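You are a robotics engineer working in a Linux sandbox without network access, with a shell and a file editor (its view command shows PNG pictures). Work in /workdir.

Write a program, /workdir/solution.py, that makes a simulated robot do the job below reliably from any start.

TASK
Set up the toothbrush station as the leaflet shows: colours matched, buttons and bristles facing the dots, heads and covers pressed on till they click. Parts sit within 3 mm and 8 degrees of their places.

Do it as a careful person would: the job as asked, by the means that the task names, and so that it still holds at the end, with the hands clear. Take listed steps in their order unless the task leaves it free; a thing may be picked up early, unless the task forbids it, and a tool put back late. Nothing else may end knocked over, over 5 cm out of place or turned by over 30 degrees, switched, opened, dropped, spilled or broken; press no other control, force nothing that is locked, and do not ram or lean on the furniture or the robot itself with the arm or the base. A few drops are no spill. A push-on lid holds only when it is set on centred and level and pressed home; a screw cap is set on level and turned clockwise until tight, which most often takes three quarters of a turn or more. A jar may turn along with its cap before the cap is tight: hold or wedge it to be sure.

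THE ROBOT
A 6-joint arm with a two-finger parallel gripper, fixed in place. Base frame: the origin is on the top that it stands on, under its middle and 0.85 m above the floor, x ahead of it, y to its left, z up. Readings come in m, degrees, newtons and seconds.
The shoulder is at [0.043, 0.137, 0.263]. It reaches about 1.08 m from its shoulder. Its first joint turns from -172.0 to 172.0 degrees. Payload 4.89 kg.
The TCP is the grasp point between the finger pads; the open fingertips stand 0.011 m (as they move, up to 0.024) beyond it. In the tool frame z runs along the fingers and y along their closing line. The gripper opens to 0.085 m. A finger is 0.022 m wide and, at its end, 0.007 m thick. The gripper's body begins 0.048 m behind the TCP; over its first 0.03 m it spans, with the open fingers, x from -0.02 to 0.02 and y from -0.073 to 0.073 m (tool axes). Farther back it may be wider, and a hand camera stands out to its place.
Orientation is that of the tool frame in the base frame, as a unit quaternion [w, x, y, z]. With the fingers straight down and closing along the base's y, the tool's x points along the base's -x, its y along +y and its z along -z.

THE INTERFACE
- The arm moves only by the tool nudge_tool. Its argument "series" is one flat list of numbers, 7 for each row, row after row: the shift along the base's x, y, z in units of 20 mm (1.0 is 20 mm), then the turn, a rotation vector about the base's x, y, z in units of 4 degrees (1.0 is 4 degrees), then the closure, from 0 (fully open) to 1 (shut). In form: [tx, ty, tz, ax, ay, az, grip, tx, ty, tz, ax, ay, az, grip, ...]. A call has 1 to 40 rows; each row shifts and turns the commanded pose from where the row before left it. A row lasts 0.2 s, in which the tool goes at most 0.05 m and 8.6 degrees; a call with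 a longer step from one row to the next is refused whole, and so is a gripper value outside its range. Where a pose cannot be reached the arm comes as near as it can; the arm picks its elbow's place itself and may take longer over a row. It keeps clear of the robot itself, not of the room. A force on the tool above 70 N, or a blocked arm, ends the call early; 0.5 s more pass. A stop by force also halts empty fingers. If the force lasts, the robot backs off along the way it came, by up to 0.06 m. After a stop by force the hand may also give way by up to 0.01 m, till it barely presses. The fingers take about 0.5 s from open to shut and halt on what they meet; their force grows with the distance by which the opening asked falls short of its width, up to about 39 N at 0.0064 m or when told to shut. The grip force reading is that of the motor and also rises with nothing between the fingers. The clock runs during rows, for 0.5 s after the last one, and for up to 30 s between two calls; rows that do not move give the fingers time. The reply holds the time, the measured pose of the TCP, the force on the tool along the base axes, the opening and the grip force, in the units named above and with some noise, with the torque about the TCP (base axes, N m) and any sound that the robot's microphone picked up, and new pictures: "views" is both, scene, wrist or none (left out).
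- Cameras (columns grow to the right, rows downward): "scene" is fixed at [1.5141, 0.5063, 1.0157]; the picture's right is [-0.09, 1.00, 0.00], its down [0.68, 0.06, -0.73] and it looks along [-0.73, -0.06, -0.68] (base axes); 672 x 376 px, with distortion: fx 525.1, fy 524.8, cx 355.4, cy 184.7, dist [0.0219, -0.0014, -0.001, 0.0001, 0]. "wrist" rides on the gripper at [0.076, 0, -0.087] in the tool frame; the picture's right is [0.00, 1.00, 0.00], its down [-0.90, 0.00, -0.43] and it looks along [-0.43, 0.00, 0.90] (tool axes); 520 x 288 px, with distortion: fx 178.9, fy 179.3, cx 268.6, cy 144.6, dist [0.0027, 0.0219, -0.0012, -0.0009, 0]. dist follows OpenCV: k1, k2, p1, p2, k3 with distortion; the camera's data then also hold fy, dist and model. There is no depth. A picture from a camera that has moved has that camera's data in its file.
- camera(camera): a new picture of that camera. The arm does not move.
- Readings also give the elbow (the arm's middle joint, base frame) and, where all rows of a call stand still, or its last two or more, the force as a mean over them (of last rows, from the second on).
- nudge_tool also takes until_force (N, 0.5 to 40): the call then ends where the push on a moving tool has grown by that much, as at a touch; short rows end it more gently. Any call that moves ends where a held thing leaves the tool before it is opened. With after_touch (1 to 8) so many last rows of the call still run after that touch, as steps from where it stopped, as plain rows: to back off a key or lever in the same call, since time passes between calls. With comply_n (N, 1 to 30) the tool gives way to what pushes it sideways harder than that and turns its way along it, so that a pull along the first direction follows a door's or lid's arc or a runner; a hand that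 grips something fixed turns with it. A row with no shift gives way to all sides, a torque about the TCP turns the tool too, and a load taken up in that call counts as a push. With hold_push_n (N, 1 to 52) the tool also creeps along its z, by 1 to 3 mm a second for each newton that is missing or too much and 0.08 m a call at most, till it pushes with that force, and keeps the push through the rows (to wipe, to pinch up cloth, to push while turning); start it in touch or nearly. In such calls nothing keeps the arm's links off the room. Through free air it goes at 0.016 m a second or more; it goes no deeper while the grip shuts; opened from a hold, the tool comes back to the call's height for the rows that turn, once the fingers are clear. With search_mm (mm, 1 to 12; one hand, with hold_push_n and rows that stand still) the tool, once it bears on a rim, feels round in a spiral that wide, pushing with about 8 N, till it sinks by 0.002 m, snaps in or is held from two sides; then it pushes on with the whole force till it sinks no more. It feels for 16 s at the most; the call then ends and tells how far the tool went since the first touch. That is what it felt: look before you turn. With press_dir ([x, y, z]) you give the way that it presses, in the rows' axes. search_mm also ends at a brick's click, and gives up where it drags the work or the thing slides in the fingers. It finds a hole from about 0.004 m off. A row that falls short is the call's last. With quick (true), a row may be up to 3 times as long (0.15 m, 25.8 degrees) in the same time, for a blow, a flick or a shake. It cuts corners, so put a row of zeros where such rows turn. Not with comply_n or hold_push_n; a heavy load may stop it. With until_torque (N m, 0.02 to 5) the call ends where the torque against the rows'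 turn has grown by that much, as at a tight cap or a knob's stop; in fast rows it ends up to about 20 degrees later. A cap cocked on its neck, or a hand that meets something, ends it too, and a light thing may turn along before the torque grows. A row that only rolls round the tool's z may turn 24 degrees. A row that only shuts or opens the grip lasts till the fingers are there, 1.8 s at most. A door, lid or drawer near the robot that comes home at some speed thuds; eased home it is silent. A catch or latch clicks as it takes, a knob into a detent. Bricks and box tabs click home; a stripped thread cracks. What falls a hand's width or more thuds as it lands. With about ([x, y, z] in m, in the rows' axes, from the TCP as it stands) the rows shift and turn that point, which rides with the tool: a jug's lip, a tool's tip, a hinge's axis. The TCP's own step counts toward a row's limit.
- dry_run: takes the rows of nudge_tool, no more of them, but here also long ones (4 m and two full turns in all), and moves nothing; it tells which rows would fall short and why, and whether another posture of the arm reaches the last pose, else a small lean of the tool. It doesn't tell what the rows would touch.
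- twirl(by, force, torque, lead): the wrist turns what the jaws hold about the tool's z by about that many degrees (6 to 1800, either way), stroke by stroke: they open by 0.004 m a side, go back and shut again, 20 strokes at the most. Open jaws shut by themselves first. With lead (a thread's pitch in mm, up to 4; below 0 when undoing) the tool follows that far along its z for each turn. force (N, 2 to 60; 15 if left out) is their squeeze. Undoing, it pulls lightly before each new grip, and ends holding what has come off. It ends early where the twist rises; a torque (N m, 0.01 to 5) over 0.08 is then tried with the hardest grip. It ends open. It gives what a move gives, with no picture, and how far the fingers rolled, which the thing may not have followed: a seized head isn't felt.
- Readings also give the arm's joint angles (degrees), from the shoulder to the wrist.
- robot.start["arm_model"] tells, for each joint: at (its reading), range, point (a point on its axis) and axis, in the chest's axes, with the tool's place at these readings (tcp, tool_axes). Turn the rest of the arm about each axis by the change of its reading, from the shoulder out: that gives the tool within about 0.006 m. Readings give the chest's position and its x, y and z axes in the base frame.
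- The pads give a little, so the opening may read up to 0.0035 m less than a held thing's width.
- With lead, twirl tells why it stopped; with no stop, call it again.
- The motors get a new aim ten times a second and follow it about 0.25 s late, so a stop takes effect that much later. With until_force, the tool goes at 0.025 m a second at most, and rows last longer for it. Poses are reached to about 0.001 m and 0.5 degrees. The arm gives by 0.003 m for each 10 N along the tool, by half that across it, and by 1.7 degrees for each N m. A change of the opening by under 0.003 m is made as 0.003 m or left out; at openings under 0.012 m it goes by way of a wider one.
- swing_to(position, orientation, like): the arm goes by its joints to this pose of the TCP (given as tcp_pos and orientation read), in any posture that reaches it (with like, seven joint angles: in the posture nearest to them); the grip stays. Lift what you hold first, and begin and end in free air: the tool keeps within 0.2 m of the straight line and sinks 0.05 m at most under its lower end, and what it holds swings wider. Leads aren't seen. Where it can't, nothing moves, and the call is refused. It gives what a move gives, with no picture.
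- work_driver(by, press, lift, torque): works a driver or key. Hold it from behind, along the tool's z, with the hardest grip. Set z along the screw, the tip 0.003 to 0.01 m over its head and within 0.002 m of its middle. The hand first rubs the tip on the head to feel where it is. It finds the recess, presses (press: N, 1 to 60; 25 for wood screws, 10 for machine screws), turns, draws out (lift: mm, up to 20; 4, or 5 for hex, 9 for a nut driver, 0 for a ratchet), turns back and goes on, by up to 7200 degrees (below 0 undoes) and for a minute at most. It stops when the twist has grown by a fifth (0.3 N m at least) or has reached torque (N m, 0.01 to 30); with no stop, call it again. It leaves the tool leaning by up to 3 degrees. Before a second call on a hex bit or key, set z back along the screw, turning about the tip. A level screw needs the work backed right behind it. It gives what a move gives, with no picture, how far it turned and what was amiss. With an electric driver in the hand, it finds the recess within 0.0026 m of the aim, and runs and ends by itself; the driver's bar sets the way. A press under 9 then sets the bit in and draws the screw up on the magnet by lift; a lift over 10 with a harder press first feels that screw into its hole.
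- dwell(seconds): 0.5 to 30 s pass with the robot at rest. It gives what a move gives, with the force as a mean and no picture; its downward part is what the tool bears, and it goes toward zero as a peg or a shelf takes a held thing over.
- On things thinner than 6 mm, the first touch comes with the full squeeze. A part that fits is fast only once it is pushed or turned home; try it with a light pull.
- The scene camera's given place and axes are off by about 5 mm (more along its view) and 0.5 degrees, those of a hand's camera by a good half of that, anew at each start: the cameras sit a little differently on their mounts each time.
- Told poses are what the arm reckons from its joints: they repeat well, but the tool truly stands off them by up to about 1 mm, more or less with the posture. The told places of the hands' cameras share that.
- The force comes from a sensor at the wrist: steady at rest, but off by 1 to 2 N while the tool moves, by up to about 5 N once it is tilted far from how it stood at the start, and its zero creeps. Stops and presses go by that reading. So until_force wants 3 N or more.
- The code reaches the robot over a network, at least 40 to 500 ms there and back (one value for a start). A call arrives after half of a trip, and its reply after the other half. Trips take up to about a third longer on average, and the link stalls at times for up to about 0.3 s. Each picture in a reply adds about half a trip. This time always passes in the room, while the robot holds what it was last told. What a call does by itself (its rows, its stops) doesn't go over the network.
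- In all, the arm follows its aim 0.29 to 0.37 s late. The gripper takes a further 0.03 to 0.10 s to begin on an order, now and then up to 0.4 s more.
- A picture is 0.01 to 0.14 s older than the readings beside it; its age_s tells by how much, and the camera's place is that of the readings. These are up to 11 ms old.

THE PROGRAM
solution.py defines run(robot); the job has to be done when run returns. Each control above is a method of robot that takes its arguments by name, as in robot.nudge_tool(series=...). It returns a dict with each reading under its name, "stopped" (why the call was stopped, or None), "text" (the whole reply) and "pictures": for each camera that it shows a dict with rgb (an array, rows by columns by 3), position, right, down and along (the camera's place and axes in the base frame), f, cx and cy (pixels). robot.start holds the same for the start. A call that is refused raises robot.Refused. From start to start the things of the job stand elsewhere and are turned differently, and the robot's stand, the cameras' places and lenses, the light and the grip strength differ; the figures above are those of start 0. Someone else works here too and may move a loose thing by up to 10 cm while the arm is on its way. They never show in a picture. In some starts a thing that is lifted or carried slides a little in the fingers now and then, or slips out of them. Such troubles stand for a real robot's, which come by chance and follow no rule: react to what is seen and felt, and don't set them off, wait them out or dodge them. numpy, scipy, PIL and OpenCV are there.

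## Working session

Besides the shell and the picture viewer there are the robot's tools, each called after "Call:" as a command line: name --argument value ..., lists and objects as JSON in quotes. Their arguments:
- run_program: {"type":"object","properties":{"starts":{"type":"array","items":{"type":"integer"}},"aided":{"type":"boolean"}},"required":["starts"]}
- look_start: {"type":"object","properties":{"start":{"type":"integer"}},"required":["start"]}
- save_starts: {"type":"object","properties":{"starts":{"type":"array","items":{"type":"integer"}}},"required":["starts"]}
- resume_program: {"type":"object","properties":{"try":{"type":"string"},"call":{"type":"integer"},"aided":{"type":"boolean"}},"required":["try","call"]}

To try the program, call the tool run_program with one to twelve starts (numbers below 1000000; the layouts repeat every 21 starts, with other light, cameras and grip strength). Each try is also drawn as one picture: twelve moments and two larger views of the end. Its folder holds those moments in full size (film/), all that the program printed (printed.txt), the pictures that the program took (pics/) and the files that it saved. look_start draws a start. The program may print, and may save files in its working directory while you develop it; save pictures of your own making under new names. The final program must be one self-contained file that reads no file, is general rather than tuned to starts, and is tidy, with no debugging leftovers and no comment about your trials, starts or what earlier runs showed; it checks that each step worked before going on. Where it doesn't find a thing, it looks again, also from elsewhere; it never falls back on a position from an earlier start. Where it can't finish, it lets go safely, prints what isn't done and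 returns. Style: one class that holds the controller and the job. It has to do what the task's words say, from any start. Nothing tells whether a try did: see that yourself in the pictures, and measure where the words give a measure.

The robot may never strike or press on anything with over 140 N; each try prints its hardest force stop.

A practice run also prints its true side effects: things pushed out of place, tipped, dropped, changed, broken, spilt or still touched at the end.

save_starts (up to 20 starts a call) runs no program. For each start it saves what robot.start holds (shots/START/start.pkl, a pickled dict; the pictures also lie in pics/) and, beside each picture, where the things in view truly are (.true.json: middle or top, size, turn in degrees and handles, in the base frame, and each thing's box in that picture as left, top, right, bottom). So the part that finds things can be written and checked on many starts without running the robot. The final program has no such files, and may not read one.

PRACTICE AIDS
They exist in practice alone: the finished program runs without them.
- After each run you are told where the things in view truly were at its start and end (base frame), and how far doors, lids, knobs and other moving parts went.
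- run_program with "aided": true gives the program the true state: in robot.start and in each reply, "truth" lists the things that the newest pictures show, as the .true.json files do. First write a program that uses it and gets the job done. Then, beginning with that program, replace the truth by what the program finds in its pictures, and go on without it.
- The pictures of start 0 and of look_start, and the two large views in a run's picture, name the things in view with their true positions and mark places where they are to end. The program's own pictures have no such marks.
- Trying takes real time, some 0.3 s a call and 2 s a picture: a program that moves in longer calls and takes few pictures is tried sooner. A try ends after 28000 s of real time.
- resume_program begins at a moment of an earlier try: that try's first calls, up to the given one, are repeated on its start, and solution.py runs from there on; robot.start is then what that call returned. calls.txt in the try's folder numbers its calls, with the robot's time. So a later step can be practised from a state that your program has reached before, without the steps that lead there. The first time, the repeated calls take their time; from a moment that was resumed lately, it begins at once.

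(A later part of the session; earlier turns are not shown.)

```bash
cd /workdir; cat src/00_head.py src/10_arm.py
```

```text
"""Sets up the toothbrush station as its leaflet shows."""
from itertools import product
from types import SimpleNamespace

import cv2
import numpy as np
from scipy import ndimage
from scipy.spatial.transform import Rotation

UP = np.array([0.0, 0.0, 1.0])

# The dock and its deck plate, seen with the dots toward -y: wells and pins as (x, y, radius).
WELLS = {"blue handle": (-0.062, -0.0345, 0.014), "pink handle": (0.0, -0.0345, 0.014),
         "green handle": (0.062, -0.0345, 0.014), "cup": (-0.04, 0.0275, 0.026), "tube": (0.045, 0.0275, 0.015)}
PINS = [(-0.088, -0.004, 0.004), (0.088, -0.004, 0.004)]
COLOURS = ("blue", "pink", "green")
ROUND = ("cup", "ring", "cover")
COVERS = ("first cover", "second cover", "third cover")

# The leaflet's face from the middle of its foot, and the middle of the brown top view printed on it.
LEAFLET = np.eye(4)
LEAFLET[:3, :3] = Rotation.from_euler("x", 65, degrees=True).as_matrix()
LEAFLET_PANEL = (0.1045, 0.0425)

# Paints: hue (degrees) and least saturation in the plane of log R/G and log B/G, and the mix that shows their edges.
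PAINTS = {"blue": (137, 0.8, (-0.6, -0.4, 1)), "pink": (29, 0.55, (0.8, -1, 0.2)), "green": (-147, 0.55, (-0.6, 1, -0.4)),
          "red": (-7, 0.7, (1, -0.5, -0.5)), "wood": (-68, 0.5, (0.7, 0.3, -1))}

# The room a thing takes: (from z, to z, half width, half depth or 0 if round, and x, y if off its middle).
# The rack is the tray of the handles, heads and rings; the other tray holds the rest.
BULK = {
    "dock": [(0, 0.034, 0.1, 0.0625)] + [(0.034, 0.047, r, 0, x, y) for x, y, r in PINS],
    "leaflet": [(0, 0.002, 0.21, 0.001)],
    "rack": [(0, 0.006, 0.11, 0.1)] + [(0, 0.012, 0.002, 0.1, x, 0) for x in (-0.108, 0.108)]
            + [(0, 0.012, 0.11, 0.002, 0, y) for y in (-0.098, 0.098)]
            + [(0, 0.027, 0.018, 0, x, 0.06) for x in (-0.07, 0, 0.07)],
    "tray": [(0, 0.006, 0.15, 0.105), (0, 0.022, 0.019, 0, 0.108, -0.05)]
            + [(0, 0.012, 0.002, 0.105, x, 0) for x in (-0.148, 0.148)]
            + [(0, 0.012, 0.15, 0.002, 0, y) for y in (-0.103, 0.103)]
            + [(0, 0.018, 0.012, 0.06, x, -0.035) for x in (-0.122, 0.038)],
    "plate": [(0, 0.006, 0.1, 0.0625)],
    "cup": [(0, 0.04, 0.0265, 0), (0.04, 0.085, 0.0285, 0)],
    "tube": [(0, 0.055, 0.015, 0), (0.055, 0.09, 0.018, 0.011), (0.09, 0.125, 0.0215, 0.006)],
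    "handle": [(0, 0.112, 0.0132, 0), (0.112, 0.139, 0.005, 0)],
    "ring": [(0, 0.008, 0.01, 0)],
    "head": [(0, 0.064, 0.007, 0)],
    "cover": [(0, 0.047, 0.013, 0)],
}

# Where parts are held: (height, width there, turns about the part's axis, pitches from that axis).
ANY_TURN = range(0, 360, 15)
GRIPS = {
    "cup": [(0.066, 0.055, ANY_TURN, (0, 20, 35, 45, 55))],
    "tube": [(0.098, 0.014, (0, 180), (0, 15)), (0.066, 0.026, ANY_TURN, (35, 45, 55, 65))],
    "handle": [(0.102, 0.0245, ANY_TURN, (0, 45, 55))],
    "ring": [(0.011, 0.02, ANY_TURN, (0, 15)), (0.004, 0.02, ANY_TURN, (45,))],
    "head": [(0.015, 0.0136, ANY_TURN, (0, 45, 55))],
    "cover": [(0.032, 0.026, ANY_TURN, (0, 15, 30, 45, 55, 65))],
}

# Seats: the part that carries it, its height there, how far above that it starts to engage, the most pitch of the hand.
SEATS = {"plate": ("dock", 0.034, 0.013, 0), "cup": ("dock", 0.014, 0.026, 60), "tube": ("dock", 0.014, 0.026, 70),
         "handle": ("dock", 0.014, 0.026, 60), "ring": ("handle", 0.112, 0.028, 20),
         "head": ("handle", 0.12, 0.02, 20), "cover": ("head", 0.0245, 0.04, 20)}


class Setback(Exception):
    """A step did not work out."""


class Station:
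    def __init__(self, robot):
        self.robot = robot
        self.poses, self.fixtures, self.sounds = {}, {}, []
        self.held = self.grasp = self.in_hand = None
        self.bench, self.mount, self.white, self.models = np.eye(4), np.eye(4), np.ones(3), {}
        self.read_arm()
        self.note(robot.start)
        self.aim, self.closure = self.tool, 0.0
        self.first = self.view_of(robot.start["pictures"]["wrist"])
        self.eye = np.linalg.inv(self.tool) @ self.first.told

    @staticmethod
    def kind(name):
        return name.split()[-1]

    # ------------------------------------------------------------------ geometry

    @staticmethod
    def unit(v):
        v = np.asarray(v, float)
        return v / np.maximum(np.linalg.norm(v, axis=-1, keepdims=True), 1e-12)

    @staticmethod
    def pose(position=(0, 0, 0), rotation=np.eye(3)):
        """A 4x4 pose from a position and a rotation matrix."""
        T = np.eye(4)
        T[:3, :3], T[:3, 3] = rotation, position
        return T

    @staticmethod
    def spin(axis, degrees):
        return Rotation.from_rotvec(np.asarray(axis, float) * np.radians(degrees)).as_matrix()

    @staticmethod
    def moved(T, shift):
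        T = T.copy()
        T[..., :3, 3] += shift
        return T

    @staticmethod
    def apply(T, points):
        return np.asarray(points, float) @ T[:3, :3].T + T[:3, 3]

    @staticmethod
    def heading(T):
        return np.degrees(np.arctan2(T[1, 0], T[0, 0]))

    @staticmethod
    def bearing(v):
        return np.degrees(np.arctan2(v[1], v[0]))

    @staticmethod
    def tilt(T):
        return np.degrees(np.arccos(np.clip(T[2, 2], -1, 1)))

    @staticmethod
    def wrap(degrees):
        return (degrees + 180) % 360 - 180

    def upright(self, position, heading=0.0):
        return self.pose(position, self.spin(UP, heading))

    def hand(self, azimuth, lean=0.0, flip=False):
        """Tool rotation: fingers leaning toward the azimuth, camera behind them unless flipped."""
        R = self.spin(UP, azimuth) @ self.spin([0, 1, 0], 180 - lean)
        return R @ self.spin(UP, 180) if flip else R

    @staticmethod
    def tip(gap):
        """How far the fingertips stand beyond the TCP at an opening."""
        return np.sqrt(0.0572 ** 2 - (gap / 2 - 0.0055) ** 2) - 0.0326

    # ---------------------------------------------------------------- kinematics

    def read_arm(self):
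        model = self.robot.start["arm_model"]
        point, axis = np.array(model["point"]), np.array(model["axis"])
        across = lambda v: np.linalg.norm(v - axis[1] * (v @ axis[1]))
        self.hub = point[0] + np.round(self.robot.start["chest position"], 3)
        self.upper, self.fore = across(point[3] - point[1]), across(point[4] - point[3])
        self.side = (point[5] - point[0]) @ axis[1]
        self.neck = abs((point[6] - point[5]) @ axis[5])
        self.shank = (np.array(model["tcp"]) - point[5]) @ axis[6]
        self.limits = np.delete(np.array(model["range"]), 2, axis=0) + [3, -3]
        self.limits[2] = 12, 163.5
        self.limits[4] = 22, 135

    def solve(self, T):
        """Joint angles (elbow up) of a stack of tool poses; NaN where out of range."""
        z = T[..., :3, 2]
        wrist = T[..., :3, 3] - self.shank * z - self.hub
        with np.errstate(invalid="ignore"):
            pan = np.arctan2(wrist[..., 1], wrist[..., 0]) - np.arcsin(
                self.side / np.hypot(wrist[..., 0], wrist[..., 1]))
            out = np.stack([np.cos(pan), np.sin(pan), 0 * pan], -1)
            left = np.cross(UP, out)
            neck = self.unit(np.cross(z, left))
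            end = wrist - self.neck * neck
            r, h = (end * out).sum(-1), end[..., 2]
            elbow = np.arccos((r * r + h * h - self.upper ** 2 - self.fore ** 2) / (2 * self.upper * self.fore))
            lift = np.arctan2(r, h) - np.arctan2(self.fore * np.sin(elbow), self.upper + self.fore * np.cos(elbow))
            pitch = np.arctan2(-neck[..., 2], (neck * out).sum(-1))
            roll = np.arctan2((T[..., :3, 1] * neck).sum(-1), -(T[..., :3, 0] * neck).sum(-1))
            q = np.degrees(np.stack([pan, lift, elbow, lift + elbow - pitch,
                                     np.arccos((z * left).sum(-1)), roll], -1))
            q[~((q >= self.limits[:, 0]) & (q <= self.limits[:, 1])).all(-1)] = np.nan
        return q

    def forward(self, q):
        """Tool poses of a stack of joint angles, and the balls that fill the arm's links."""
        pan, lift, elbow, bend, yaw, roll = np.radians(q).T[..., None]
        out = np.hstack([np.cos(pan), np.sin(pan), 0 * pan])
        left = np.cross(UP, out)
        ray = lambda angle: np.sin(angle) * out + np.cos(angle) * UP
        joint = self.hub + self.upper * ray(lift)
        end = joint + self.fore * ray(lift + elbow)
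        neck = ray(lift + elbow - bend + np.pi / 2)
        z = np.cos(yaw) * left + np.sin(yaw) * np.cross(left, neck)
        x = -np.cos(roll) * neck - np.sin(roll) * np.cross(z, neck)
        wrist = end + self.side * left + self.neck * neck
        T = np.tile(np.eye(4), (len(q), 1, 1))
        T[:, :3] = np.stack([x, np.cross(z, x), z, wrist + self.shank * z], -1)
        links = [(self.hub + self.side * left, joint + self.side * left, 0.06, 8),
                 (joint + self.side * left, joint, 0.065, 3), (joint, end, 0.047, 10),
                 (end - 0.025 * left, end + self.side * left, 0.044, 5),
                 (end + self.side * left - 0.025 * neck, wrist, 0.044, 4)]
        balls = [np.linspace(a, b, n, axis=1) for a, b, _, n in links]
        return T, np.concatenate(balls, 1), np.concatenate([[r] * n for _, _, r, n in links])

    # ----------------------------------------------------------------- clearance

    def hand_balls(self, gap):
        """Balls (x, y, z, radius in the tool frame) that fill the gripper and its camera."""
        y, z = gap / 2, self.tip(gap)
        hinge = np.array([0, y + 0.024, z - 0.051, 0.012])
        crank = np.array([0, 0.056 + 0.07 * gap, -0.066 - 0.26 * gap, 0.012])
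        finger = [[x, y + 0.0035, z - d, 0.0037] for x in (-0.0078, 0, 0.0078) for d in (0.0035, 0.012, 0.021, 0.03)]
        finger += [[0, y + 0.0075, z - d, 0.0068] for d in (0.012, 0.022, 0.032)]
        finger += [[x, y + 0.011, z - 0.046, 0.0115] for x in (-0.007, 0.007)]
        finger += [[x, y / 2 + 0.011, z / 2 - 0.06, 0.0105] for x in (-0.01, 0.01)]
        finger += list(np.linspace(hinge, crank, 4)) + [[0, 0.012, -0.072, 0.024], [0, 0.03, -0.088, 0.02]]
        body = [[0, 0, -d, 0.042] for d in (0.115, 0.145, 0.175, 0.205, 0.235, 0.265)]
        body += [[0.083, 0, -0.102, 0.026], [0.05, 0, -0.115, 0.016], [-0.043, 0, -0.105, 0.028]]
        return np.vstack([finger, np.array(finger) * [1, -1, 1, 1], body])

    def solids(self, skip=()):
        """What the hand must miss: (pose, half sizes, is round) of the fixtures and of the known parts."""
        found = [solid for name, group in self.fixtures.items() if name not in skip for solid in group]
        for name, T in self.poses.items():
            if name not in skip and name != self.held:
                found += [(T @ self.pose([*(at or (0, 0)), (low + high) / 2]), np.array([x, y or x, (high - low) / 2]), not y)
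                          for low, high, x, y, *at in BULK[self.kind(name)]]
        return found

    def distance(self, points, skip=()):
        """Distance from points to the nearest solid or the worktop."""
        flat = points.reshape(-1, 3)
        best = flat[:, 2].copy()
        for T, half, is_round in self.solids(skip):
            near = np.flatnonzero(np.abs(flat - T[:3, 3]).max(1) < np.linalg.norm(half) + 0.11)
            d = np.abs((flat[near] - T[:3, 3]) @ T[:3, :3])
            d = np.stack([np.hypot(d[:, 0], d[:, 1]), d[:, 2]], 1) - half[1:] if is_round else d - half
            best[near] = np.minimum(best[near], np.linalg.norm(np.maximum(d, 0), axis=1) + np.minimum(d.max(1), 0))
        return best.reshape(points.shape[:-1])

    def clearance(self, q, gap, skip=(), load=None):
        """Free space round each ball of the hand, a load and the arm, at each set of joint angles."""
        balls = self.hand_balls(gap) if load is None else np.vstack([self.hand_balls(gap), load])
        good = ~np.isnan(q).any(1)
        T, links, radii = self.forward(q[good])
        points = np.einsum("nij,kj->nki", T[:, :3, :3], balls[:, :3]) + T[:, None, :3, 3]
        free = np.full((len(q), len(balls) + len(radii)), -1.0)
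        free[good] = self.distance(np.concatenate([points, links], 1), skip) - np.r_[balls[:, 3], radii + 0.008]
        return free

    def load(self):
        """Balls that fill the held part, in the tool frame."""
        if self.held is None:
            return None
        balls = []
        for low, high, x, y in BULK[self.kind(self.held)]:
            r = max(min(x, y or x, (high - low) / 2), 0.006)
            span = lambda a, b: np.linspace(a + r, b - r, max(1, int(np.ceil((b - a) / (1.6 * r)))))
            places = [(i, j) for i in span(-x, x) for j in span(-y, y)] if y else [(0, 0)]
            balls += [[i, j, k, r if y else x] for i, j in places for k in span(low, high)]
        balls = np.array(balls)
        return np.c_[self.apply(self.in_hand, balls[:, :3]), balls[:, 3]]

    # -------------------------------------------------------------------- motion

    def note(self, reply):
        self.reading = reply
        w, x, y, z = reply["orientation"]
        self.tool = self.pose(reply["tcp_pos"], Rotation.from_quat([x, y, z, w]).as_matrix())
        self.gap = reply["finger_gap"]
        self.sounds += [line for line in reply["text"].splitlines() if line.startswith("heard")]
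        return reply

    def follow(self, path, **options):
        """Command a list of tool poses, one row each; returns why the arm stopped early, or None."""
        path = [T for a, b in zip([self.aim] + path, path) for T in self.segment(a, b, 0.045, 8.2)]
        for first in range(0, len(path), 40):
            rows = []
            for T in path[first:first + 40]:
                turn = Rotation.from_matrix(T[:3, :3] @ self.aim[:3, :3].T).as_rotvec(degrees=True)
                rows += [*((T[:3, 3] - self.aim[:3, 3]) / 0.02), *(turn / 4), self.closure]
                self.aim = T
            stopped = self.note(self.robot.nudge_tool(series=[round(float(v), 5) for v in rows], **options))["stopped"]
            if stopped or "hold_push_n" in options:
                self.aim = self.pose(self.tool[:3, 3], self.aim[:3, :3] if self.angle_to(self.aim) < 2 else self.tool[:3, :3])
                return stopped
        return None

    def angle_to(self, T):
        return Rotation.from_matrix(T[:3, :3] @ self.tool[:3, :3].T).magnitude() * 180 / np.pi

    def segment(self, start, goal, step, degrees=6):
        """Poses along a straight line, at most a step apart."""
        turn = Rotation.from_matrix(goal[:3, :3] @ start[:3, :3].T).as_rotvec()
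        shift = goal[:3, 3] - start[:3, 3]
        n = max(1, int(np.ceil(max(np.linalg.norm(shift) / step, np.degrees(np.linalg.norm(turn)) / degrees) - 1e-6)))
        return [self.pose(start[:3, 3] + shift * k / n, Rotation.from_rotvec(turn * k / n).as_matrix() @ start[:3, :3])
                for k in range(1, n + 1)]

    def glide(self, goal, step=0.015, rest=0, **options):
        """Go straight to a pose and rest there for some rows."""
        return self.follow(self.segment(self.aim, goal, step) + [goal] * rest, **options)

    def shift(self, by, step=0.015, rest=0, **options):
        return self.glide(self.moved(self.aim, by), step, rest, **options)

    def settle(self, goal, out=UP):
        """Come to rest exactly on a nearby pose: the arm follows a short last step best."""
        for _ in range(3):
            self.follow(self.segment(self.aim, self.moved(goal, 0.005 * out), 0.01) + [goal] * 5)
            self.aim = self.tool
            if np.linalg.norm(self.tool[:3, 3] - goal[:3, 3]) < 0.00035 and self.angle_to(goal) < 0.5:
                break

    def set_gap(self, gap):
        self.closure = float(np.clip(1 - gap / 0.085, 0, 1))
        self.follow([self.aim] * 2)

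    def joints(self):
        return np.delete(np.array(self.reading["joint angles"], float), 2)

    def sweep(self, a, b, step=0.03, degrees=7.5):
        """Joint angles from a to b, so close that the tool makes at most one step between them."""
        T = self.forward(np.linspace(a, b, 13))[0]
        turns = Rotation.from_matrix(T[1:, :3, :3] @ T[:-1, :3, :3].transpose(0, 2, 1)).magnitude()
        pace = max(np.linalg.norm(np.diff(T[:, :3, 3], axis=0), axis=1).max() / step,
                   np.degrees(turns.max()) / degrees, np.abs(b - a).max() / 12 / 9)
        return np.linspace(a, b, int(np.ceil(12 * pace)) + 1)

    def route(self, goal):
        """Joint angles of the corners of a clear way to a tool pose, or None."""
        here, there, load = self.joints(), self.solve(goal[None])[0], self.load()
        if np.isnan(there).any():
            return None
        room = lambda q: self.clearance(q, self.gap, load=load).min(1)
        ends = room(np.array([here, there]))

        def clear(a, b):
            q = self.sweep(a, b, 0.012, 4)
            tool = self.forward(q)[0][:, :3, 3]
            need = np.full(len(q), 0.018)
            for T, start in zip((self.tool, goal), ends):
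                need = np.minimum(need, start - 0.002 + 0.15 * np.linalg.norm(tool - T[:3, 3], axis=1))
            return (room(q) >= need).all()

        def escapes(q, T):
            inward = self.unit((self.hub - T[:3, 3]) * [1, 1, 0])
            front = -self.bench[:3, 1]
            shifts = [UP * h + side for h in (0.03, 0.07, 0.12, 0.18, 0.25)
                      for side in (0, inward * h * 0.4, inward * h * 0.9, front * h * 0.5)]
            ways = self.solve(np.array([self.moved(T, s) for s in shifts + [-T[:3, 2] * d for d in (0.05, 0.12)]]))
            return [q] + [w for w in ways if not np.isnan(w).any() and abs(w[5] - q[5]) < 60 and clear(q, w)]

        if clear(here, there):
            return [here, there]
        ways = [[here, a, b, there] for a in escapes(here, self.tool) for b in escapes(there, goal)]
        ways.sort(key=lambda way: np.linalg.norm(np.diff(self.forward(np.array(way))[0][:, :3, 3], axis=0), axis=1).sum())
        return next((way for way in ways if clear(way[1], way[2])), None)

    def travel(self, goal, rest=2):
        """Go to a tool pose by a clear way; False if there is none."""
        way = self.route(goal)
        if way is None:
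            return False
        path = []
        for a, b in zip(way, way[1:]):
            if np.abs(b - a).max() > 0.01:
                leg = list(self.forward(self.sweep(a, b))[0][1:])
                path += leg + leg[-1:]
        stopped = self.follow(path[:-1] + [goal] * (1 + rest))
        if stopped:
            raise Setback("the arm was stopped on its way: " + stopped)
        return True
```

```bash
cd /workdir; cat src/20_look.py src/30_vision.py
```

```text
    # ------------------------------------------------------------------ pictures

    def snap(self):
        """A picture of the hand's camera, with what the hand was doing."""
        picture = self.robot.camera(camera="wrist")["pictures"]["wrist"]
        return self.view_of(picture)

    def view_of(self, picture):
        told = self.pose(picture["position"], Rotation.from_matrix(
            np.array([picture["right"], picture["down"], picture["along"]]).T).as_matrix())
        return SimpleNamespace(rgb=picture["rgb"], told=told, tool=self.tool, gap=self.gap, load=self.load(), maps={},
                               focal=np.array([picture["f"], picture["fy"]]), dist=picture["dist"],
                               centre=np.array([picture["cx"], picture["cy"]]))

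    def look(self, target, count=2, spot=(0.02, 0, 0.06), skip=(), seen=(), leans=(0, 15, 30, 45, 60), prefer=None):
        """Pictures of a point from clear places on different sides; spot is where it lies in the tool frame."""
        eye = self.eye
        hands = np.array([self.hand(self.heading(self.bench) + azimuth, lean, flip) for azimuth in range(0, 360, 15)
                          for lean in leans for flip in (False, True) if lean or not flip])
        scales = np.repeat([1, 1.25, 1.6, 2.1], len(hands))
        T = np.array([self.pose(target - R @ (eye[:3, 3] + k * (spot - eye[:3, 3])), R)
                      for R, k in zip(np.tile(hands, (4, 1, 1)), scales)])
        q = self.solve(T)
        eyes = (T @ eye)[:, :3, 3]
        sight = self.distance(np.linspace(target, eyes, 16, axis=1)[:, 1:], skip).min(1)
        usable = (self.clearance(q, self.gap, load=self.load()).min(1) > 0.014) & (eyes[:, 2] > target[2] + 0.03)
        rays = self.unit(eyes - target)
        base = 2 * (scales - 1) + (1 + T[:, 2, 2]) + 3 * (sight < 0.004) + (0 if prefer is None else prefer(rays))
        views = []
        while len(views) < count and usable.any():
            cost = base + np.abs(q - self.joints()).max(1) / 150
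            for view in [*seen, *views]:
                apart = np.degrees(np.arccos(np.clip(rays @ self.unit(view.told[:3, 3] - target), -1, 1)))
                cost = cost + np.clip(42 - apart, 0, None) / 12
            best = np.argmin(np.where(usable, cost, np.inf))
            usable[best] = False
            if self.travel(T[best], rest=4):
                views.append(self.snap())
        return views

    def balance(self, view):
        """Take the worktop, the brightest wide thing in view, for white."""
        light = self.linear(view.rgb).reshape(-1, 3)[view.rgb.max(2).ravel() < 250]
        light = light[light.sum(1) > np.percentile(light.sum(1), 80)]
        self.white = np.median(light / light[:, 1:2], axis=0)

    @staticmethod
    def linear(rgb):
        return (rgb.astype(np.float32) / 255) ** 2.2

    def project(self, view, points):
        """Pixels of points; far outside the picture for what the camera cannot see."""
        eye = view.told @ self.mount
        local = (points - eye[:3, 3]) @ eye[:3, :3]
        depth = np.maximum(local[..., 2], 1e-3)
        x, y = np.clip(local[..., 0] / depth, -3, 3), np.clip(local[..., 1] / depth, -3, 3)
        k1, k2, p1, p2, k3 = view.dist
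        r = x * x + y * y
        gain = 1 + r * (k1 + r * (k2 + r * k3))
        pixels = np.stack([x * gain + 2 * p1 * x * y + p2 * (r + 2 * x * x),
                           y * gain + p1 * (r + 2 * y * y) + 2 * p2 * x * y], -1) * view.focal + view.centre
        return np.where(local[..., 2:] > 0.02, pixels, -1e3)

    @staticmethod
    def sample(image, pixels, outside=0.0):
        grid = pixels.astype(np.float32).reshape(-1, pixels.shape[-2], 2)
        values = cv2.remap(image, grid, None, cv2.INTER_LINEAR, borderValue=outside)
        return values.reshape(pixels.shape[:-1] + image.shape[2:])

    def layer(self, view, key):
        """A map worked out from a picture, kept for further use."""
        if key not in view.maps:
            what, _, paint = key.partition(" ")
            view.maps[key] = np.float32(getattr(self, what + "_map")(view, paint))
        return view.maps[key]

    def light_map(self, view, blur):
        light = self.linear(view.rgb) / self.white
        return cv2.GaussianBlur(light / np.percentile(light[..., 1], 85), (0, 0), float(blur))

    def free_map(self, view, what):
        """Where the hand, or its load, leaves the view free."""
        free = np.ones(view.rgb.shape[:2], np.float32)
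        balls = self.hand_balls(view.gap) if what == "hand" else view.load
        if balls is not None:
            centres = self.apply(view.tool, balls[:, :3])
            eye = view.told @ self.mount
            depths = (centres - eye[:3, 3]) @ eye[:3, 2]
            for pixel, depth, radius in zip(self.project(view, centres), depths, balls[:, 3]):
                if depth > 0.04 and radius < 0.04:
                    cv2.circle(free, tuple(int(v) for v in pixel), int(view.focal[0] * (radius + 0.003) / depth + 2), 0, -1)
        return free

    def match_map(self, view, paint):
        """How much each pixel looks like a paint, from 0 to 1."""
        light = self.layer(view, "light 1.3" if paint == "clear" else "light 0.6") + 0.012
        a, b = np.log(light[..., 0] / light[..., 1]), np.log(light[..., 2] / light[..., 1])
        ramp = lambda value, low, high: np.clip((value - low) / (high - low), 0, 1)
        if paint == "dark":
            return ramp(-light[..., 1], -0.42, -0.26) * ramp(-np.hypot(a, b), -0.8, -0.5)
        if paint == "shade":
            return ramp(np.log(light[..., 1]), -3.5, 0.3)
        if paint == "pale":
            return ramp(light[..., 1], 0.15, 0.35) * ramp(-np.hypot(a - 0.02, b + 0.03), -0.2, -0.1)
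        if paint == "clear":
            plausible = ramp(b, -0.08, 0.0) * ramp(-b, -0.36, -0.26) * ramp(a, -0.42, -0.3) * ramp(light[..., 1], 0.22, 0.34)
            return ramp(-a - 0.7 * b, 0.0, 0.11) * plausible
        hue, least, _ = PAINTS[paint]
        off = np.abs(self.wrap(np.degrees(np.arctan2(b, a)) - hue))
        return ramp(np.hypot(a, b), 0.6 * least, 1.3 * least) * ramp(-off, -26, -16)

    def edge_map(self, view, paint):
        """A map that drops at the border of a paint."""
        tone = cv2.GaussianBlur(self.layer(view, "light 0.1") ** (1 / 2.2), (0, 0), 0.6)
        if paint.startswith("not "):
            return -self.layer(view, "edge " + paint[4:])
        if paint == "clear":
            return np.dstack([self.layer(view, "match clear"), 2.2 * np.log(tone[..., 1] + 0.02)])
        if paint in PAINTS:
            return tone @ np.float32(PAINTS[paint][2])
        return tone.mean(2) * (-1 if paint == "dark" else 1)

    # -------------------------------------------------------------- part outlines

    def lathe(self, rows, place=np.eye(4), box=None):
        """Edges of a turned or box-like shape. A row is (z, radius or half sizes, paint of the face that follows)."""
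        corners = [np.r_[np.broadcast_to(size, 2), z] for z, size, _ in rows]
        profile, paints, sharp = [], [], []
        for a, b, (_, _, paint) in zip(corners, corners[1:], rows):
            n = int(np.ceil(max(abs(b[2] - a[2]) / 0.003, 1)))
            profile += list(np.linspace(a, b, n, endpoint=False))
            paints += [paint] * n
            sharp += [True] + [False] * (n - 1)
        profile, paints = np.array(profile + corners[-1:]), np.array(paints)
        if box:
            u, v = (np.linspace(-1, 1, n, endpoint=False) for n in box)
            loop = np.vstack([np.c_[u, -u ** 0], np.c_[v ** 0, v], np.c_[-u, u ** 0], np.c_[-v ** 0, -v]])
        else:
            angles = np.linspace(0, 2 * np.pi, 40, endpoint=False)
            loop = np.c_[np.cos(angles), np.sin(angles)]
        here = self.apply(place, profile[:, None] * np.c_[loop, np.ones(len(loop))])
        ahead = np.roll(here, -1, 1)
        centre = (here[:-1] + here[1:] + ahead[:-1] + ahead[1:]) / 4
        normal = self.unit(np.cross(ahead[:-1] - here[1:], ahead[1:] - here[:-1]))
        paint = np.repeat(paints[:, None], len(loop), 1)
        faces = (centre, normal, paint)
        lengthwise = [(here[:-1] + here[1:]) / 2, here[1:] - here[:-1],
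                      *(np.stack([f, np.roll(f, 1, 1)], 2) for f in faces)]
        round_it = [part[sharp[1:]] for part in [(here + ahead)[1:-1] / 2, (ahead - here)[1:-1],
                                                 *(np.stack([f[:-1], f[1:]], 2) for f in faces)]]
        edges = [np.concatenate([a.reshape(-1, *a.shape[2:]), b.reshape(-1, *b.shape[2:])])
                 for a, b in zip(lengthwise, round_it)]
        return edges, (np.linalg.inv(place), profile, bool(box))

    def shapes(self, name):
        """The painted shapes of a part. No edge is taken from a face painted '' or from beside one painted 'mute'."""
        kind, colour = self.kind(name), name.split()[0]
        at = lambda x, y, z=0.0: self.pose([x, y, z])
        facing = lambda y, z, lean=0.0: self.pose([0, y, z], self.spin([1, 0, 0], 90 - lean))
        slab = lambda half, z, paint, side: [(0, 0, "mute"), (0, half, side), (z, half, paint), (z, 0, "")]
        label = lambda half, paint: [(0, half, ""), (0.0001, half, paint), (0.0001, 0, "")]
        bore = lambda r, z, depth, paint, wall: [(z, r + 0.003, paint), (z, r, wall), (z - depth, r, "")]
        if kind == "dock":
            return [self.lathe(slab((0.0998, 0.0623), 0.034, "dark", "mute"), box=(30, 20))] + [
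                self.lathe(bore(r, 0.034, 0.002, "bright", ""), at(x, y)) for x, y, r in WELLS.values()]
        if kind == "plate":
            return [self.lathe(slab((0.1, 0.0625), 0.006, "wood", "mute"), box=(30, 20))] + [
                self.lathe(bore(r, 0.006, 0.003, "wood", "mute"), at(x, y)) for x, y, r in WELLS.values()]
        if kind in ("rack", "tray"):
            return [self.lathe(slab(BULK[kind][0][2:], 0.011, "dark", "dark"), box=(30, 24))]
        if kind == "leaflet":
            return [self.lathe(slab((0.056, 0.035), 0.0002, "wood", ""), LEAFLET @ at(*LEAFLET_PANEL), box=(16, 10))]
        if kind == "cup":
            return [self.lathe([(0, 0, "any"), (0, 0.0245, "any"), (0.0858, 0.0285, "bright"), (0.0858, 0.0255, ""),
                                (0.004, 0.0215, ""), (0.004, 0, "")])]
        if kind == "tube":
            return [self.lathe([(0, 0, ""), (0, 0.0138, "mute"), (0.016, 0.0138, "red"), (0.0285, 0.0138, "any"),
                                (0.05, (0.0159, 0.0132), "any"), (0.08, (0.0184, 0.0097), "any"),
                                (0.1, (0.02, 0.0053), "any"), (0.125, (0.0215, 0.0004), "any"), (0.125, 0, "")]),
                    self.lathe(label((0.012, 0.018), "red"), facing(-0.0114, 0.0655, 6.8), box=(8, 12))]
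        if kind == "handle":
            return [self.lathe([(0, 0, ""), (0, 0.012, ""), (0.003, 0.0132, "mute"), (0.028, 0.0133, colour),
                                (0.076, 0.0131, colour), (0.095, 0.0124, colour), (0.1122, 0.0104, colour),
                                (0.1122, 0.0059, ""), (0.121, 0.0059, ""), (0.121, 0.0017, ""), (0.14, 0.0017, ""),
                                (0.14, 0, "")]),
                    self.lathe(label((0.0056, 0.0225), "not " + colour), facing(-0.012, 0.068), box=(4, 14))]
        if kind == "ring":
            return [self.lathe([(0, 0.008, colour), (0, 0.01, ""), (0.008, 0.01, colour), (0.008, 0.0063, ""),
                                (0, 0.0063, colour), (0, 0.008, "")])]
        if kind == "head":
            return [self.lathe([(0, 0, ""), (0, 0.0068, ""), (0.0035, 0.0068, colour), (0.0162, 0.0068, "any"),
                                (0.02, 0.0068, "any"), (0.038, 0.0035, "any"), (0.049, 0.0034, ""), (0.052, 0.0034, ""),
                                (0.052, 0, "")]),
                    self.lathe(slab(0.0063, 0.005, "", ""), facing(0.0037, 0.0576)),
                    self.lathe([(0, 0, ""), (0, 0.0056, colour), (0.0058, 0.0056, colour), (0.0058, 0, "")],
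                               facing(-0.0013, 0.0576))]
        return [self.lathe([(0, 0, "clear"), (0, 0.013, "clear"), (0.043, 0.013, "clear"), (0.047, 0.01, "clear"),
                            (0.047, 0, "")])]

    def model(self, name):
        if name not in self.models:
            edges, bodies = zip(*self.shapes(name))
            self.models[name] = [np.concatenate(parts) for parts in zip(*edges)], bodies
        return self.models[name]

    def inside(self, name, points):
        """Which points, in the part's frame, lie within its round shapes."""
        hit = np.zeros(points.shape[:-1], bool)
        for inverse, profile, is_box in [] if name in ("dock", "plate") else self.model(name)[1]:
            if is_box:
                continue
            p = self.apply(inverse, points)
            top = np.argmax(profile[:, 2]) + 1
            within = lambda wall, margin: sum((p[..., k] / np.maximum(
                np.interp(p[..., 2], wall[:, 2], wall[:, k], 0, 0) + margin, 1e-6)) ** 2 for k in (0, 1)) < 1
            hollow = within(profile[:top - 1:-1], 0.0003) if self.kind(name) in ("ring", "cup") else False
            hit |= within(profile[:top], -0.0004) & ~np.array(hollow)
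        return hit

    def outline(self, name, T, view):
        """The borders of a part's paints that a picture should show: points, pixels, outward directions, paints."""
        points, tangents, centres, normals, paints = self.model(name)[0]
        eye = (view.told @ self.mount)[:3, 3]
        local_eye = self.apply(np.linalg.inv(T), eye)
        front = np.einsum("nkj,nj->nk", normals, local_eye - points) > 0
        shown = np.where(front, paints, "")
        rank = (shown != "") * 1 + ((shown != "") & (shown != "any"))
        keep = np.flatnonzero((shown[:, 0] != shown[:, 1]) & (shown != "mute").all(1))
        side = rank[keep].argmax(1)
        points, tangents, paints = points[keep], self.unit(tangents[keep]), shown[keep, side]
        inward = self.unit(centres[keep, side] - points)
        rays = points[:, None] + self.unit(local_eye - points)[:, None] * np.geomspace(0.0015, 0.09, 16)[:, None]
        hidden = self.inside(name, rays).any(1)
        hidden |= (self.distance(self.apply(T, rays[:, ::2]), (name, "rack", "tray", "clutter")) < -0.0015).any(1)
        pixels, along, within = (self.project(view, self.apply(T, points + d)) for d in (0, 2e-4 * tangents, 2e-4 * inward))
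        outward = self.unit((along - pixels)[:, ::-1] * [1, -1])
        outward *= np.sign(((pixels - within) * outward).sum(1))[:, None]
        points = self.apply(T, points)
        in_tool = self.apply(np.linalg.inv(view.tool), points)
        free = (np.abs(in_tool[:, 1]) < view.gap / 2 + 0.001) & (in_tool[:, 2] > -0.025) & (name == self.held)
        if len(points):
            free |= self.sample(self.layer(view, "free hand"), pixels) > 0.99
            free &= (self.sample(self.layer(view, "free load"), pixels) > 0.99) | (name == self.held)
        use = free & ~hidden & (pixels > 5).all(1) & (pixels < np.array(view.rgb.shape[1::-1]) - 6).all(1)
        use &= np.linalg.norm(along - pixels, axis=1) > 0.25 * 2e-4 * view.focal[0] / np.linalg.norm(points - eye, axis=1)
        return points[use], pixels[use], outward[use], paints[use]

    # -------------------------------------------------------------------- fitting

    def find_edges(self, view, pixels, outward, paints, reach):
        """How far out (pixels) each border really lies, and how far that can be trusted."""
        steps = np.arange(-reach - 1, reach + 1.01, 0.5)
        grid = pixels[:, None] + steps[:, None] * outward[:, None]
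        sideways = outward[:, None, ::-1] * [1, -1]
        offsets, trust = np.zeros(len(pixels)), np.zeros(len(pixels))
        for paint in set(paints):
            these = paints == paint
            image = self.layer(view, "edge " + paint)
            values = sum(self.sample(image, grid[these] + k * sideways[these]) for k in (-1, 0, 1)) / 3
            drop = values[:, :-2] - values[:, 2:]
            if paint == "any":
                drop = np.abs(drop)
            elif paint == "clear":
                drop = np.maximum(drop[..., 0] + 0.02, 0) * (0.03 + np.minimum(np.abs(drop[..., 1]), 0.15))
            best = np.clip((drop * np.exp(-0.5 * (steps[1:-1] / (reach + 0.5)) ** 2)).argmax(1), 1, drop.shape[1] - 2)
            before, peak, after = (drop[np.arange(len(best)), best + k] for k in (-1, 0, 1))
            fine = np.clip((before - after) / np.minimum(2 * (before + after - 2 * peak), -1e-9), -1, 1)
            offsets[these] = steps[best + 1] + 0.5 * fine
            floor = {"clear": 0.003, "bright": 0.008}.get(paint, 0.015)
            trust[these] = np.clip(peak / max(0.6 * np.median(peak), floor), 0, 1) ** 2 * (0.4 if paint == "any" else 1)
        return offsets, trust

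    def fit(self, parts, views, reach=0.005, calibrate=False):
        """Fit outlines to pictures. parts: name -> (pose, axes, leeway along and about these axes).

        Gives each name its pose, the share of its outline that was found, and the number of outline points."""
        names = list(parts)
        poses = {name: parts[name][0].copy() for name in names}
        leeway = np.concatenate([np.array(parts[name][2]) * np.repeat([1, np.pi / 180], 3) for name in names]
                                + [[0.004] * 3 + [0.007] * 3] * calibrate)
        total, shares = np.zeros(len(leeway)), {}
        for narrow in (1, 1, 0.7, 0.5, 0.35, 0.25, 0.2, 0.15):
            rows, offsets, weights, scales = [], [], [], []
            for k, name in enumerate(names):
                axes, found = parts[name][1], []
                pivot = self.middle(name, poses[name])
                for view in views:
                    points, pixels, outward, paints = self.outline(name, poses[name], view)
                    if len(points) < 4:
                        continue
                    eye = view.told @ self.mount
                    pull = np.stack([((self.project(view, points + d) - pixels) * outward).sum(1)
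                                     for d in 1e-5 * np.eye(3)], 1) / 1e-5
                    span = np.round(2 * max(narrow * reach * np.median(np.linalg.norm(pull, axis=1)), 2)) / 2
                    offset, trust = self.find_edges(view, pixels, outward, paints, span)
                    row = np.zeros((len(points), len(leeway)))
                    row[:, 6 * k:6 * k + 6] = np.hstack([pull @ axes, np.cross(points - pivot, pull) @ axes])
                    if calibrate:
                        row[:, -6:] = -np.hstack([pull @ eye[:3, :3], np.cross(points - eye[:3, 3], pull) @ eye[:3, :3]])
                    rows.append(row * leeway)
                    offsets.append(offset)
                    weights.append(trust * min(1, 60 / len(points)))
                    scales.append(np.full(len(points), 0.3 * span))
                    found.append((np.abs(offset) < 1.1) & (trust > 0.2))
                count = sum(map(len, found))
                shares[name] = (np.concatenate(found).mean() if count >= 20 else 0.0), count
            if not rows:
                break
            rows, offsets, weights, scales = map(np.concatenate, (rows, offsets, weights, scales))
            step = np.zeros(len(leeway))
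            for k in range(6):
                weight = weights / (1 + ((offsets - rows @ step) / (scales * max(1, 4 - 1.5 * k))) ** 2)
                step = np.linalg.solve(rows.T @ (rows * weight[:, None]) + np.eye(len(step)),
                                       rows.T @ (offsets * weight) - total)
            total += step
            step = (step * leeway).reshape(-1, 6)
            for name, move in zip(names, step):
                axes, pivot = parts[name][1], self.middle(name, poses[name])
                turn = Rotation.from_rotvec(axes @ move[3:]).as_matrix()
                poses[name] = self.pose(pivot + axes @ move[:3] - turn @ pivot, turn) @ poses[name]
            if calibrate:
                self.mount = self.mount @ self.pose(step[-1, :3], Rotation.from_rotvec(step[-1, 3:]).as_matrix())
        return {name: SimpleNamespace(pose=poses[name], share=shares[name][0], count=shares[name][1]) for name in names}

    def middle(self, name, T):
        return self.apply(T, [0, 0, max(row[1] for row in BULK[self.kind(name)]) / 2])

    def refine(self, name, T, views, leeway, axes=np.eye(3), reach=0.005):
        return self.fit({name: (T, axes, leeway)}, views, reach)[name]
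```

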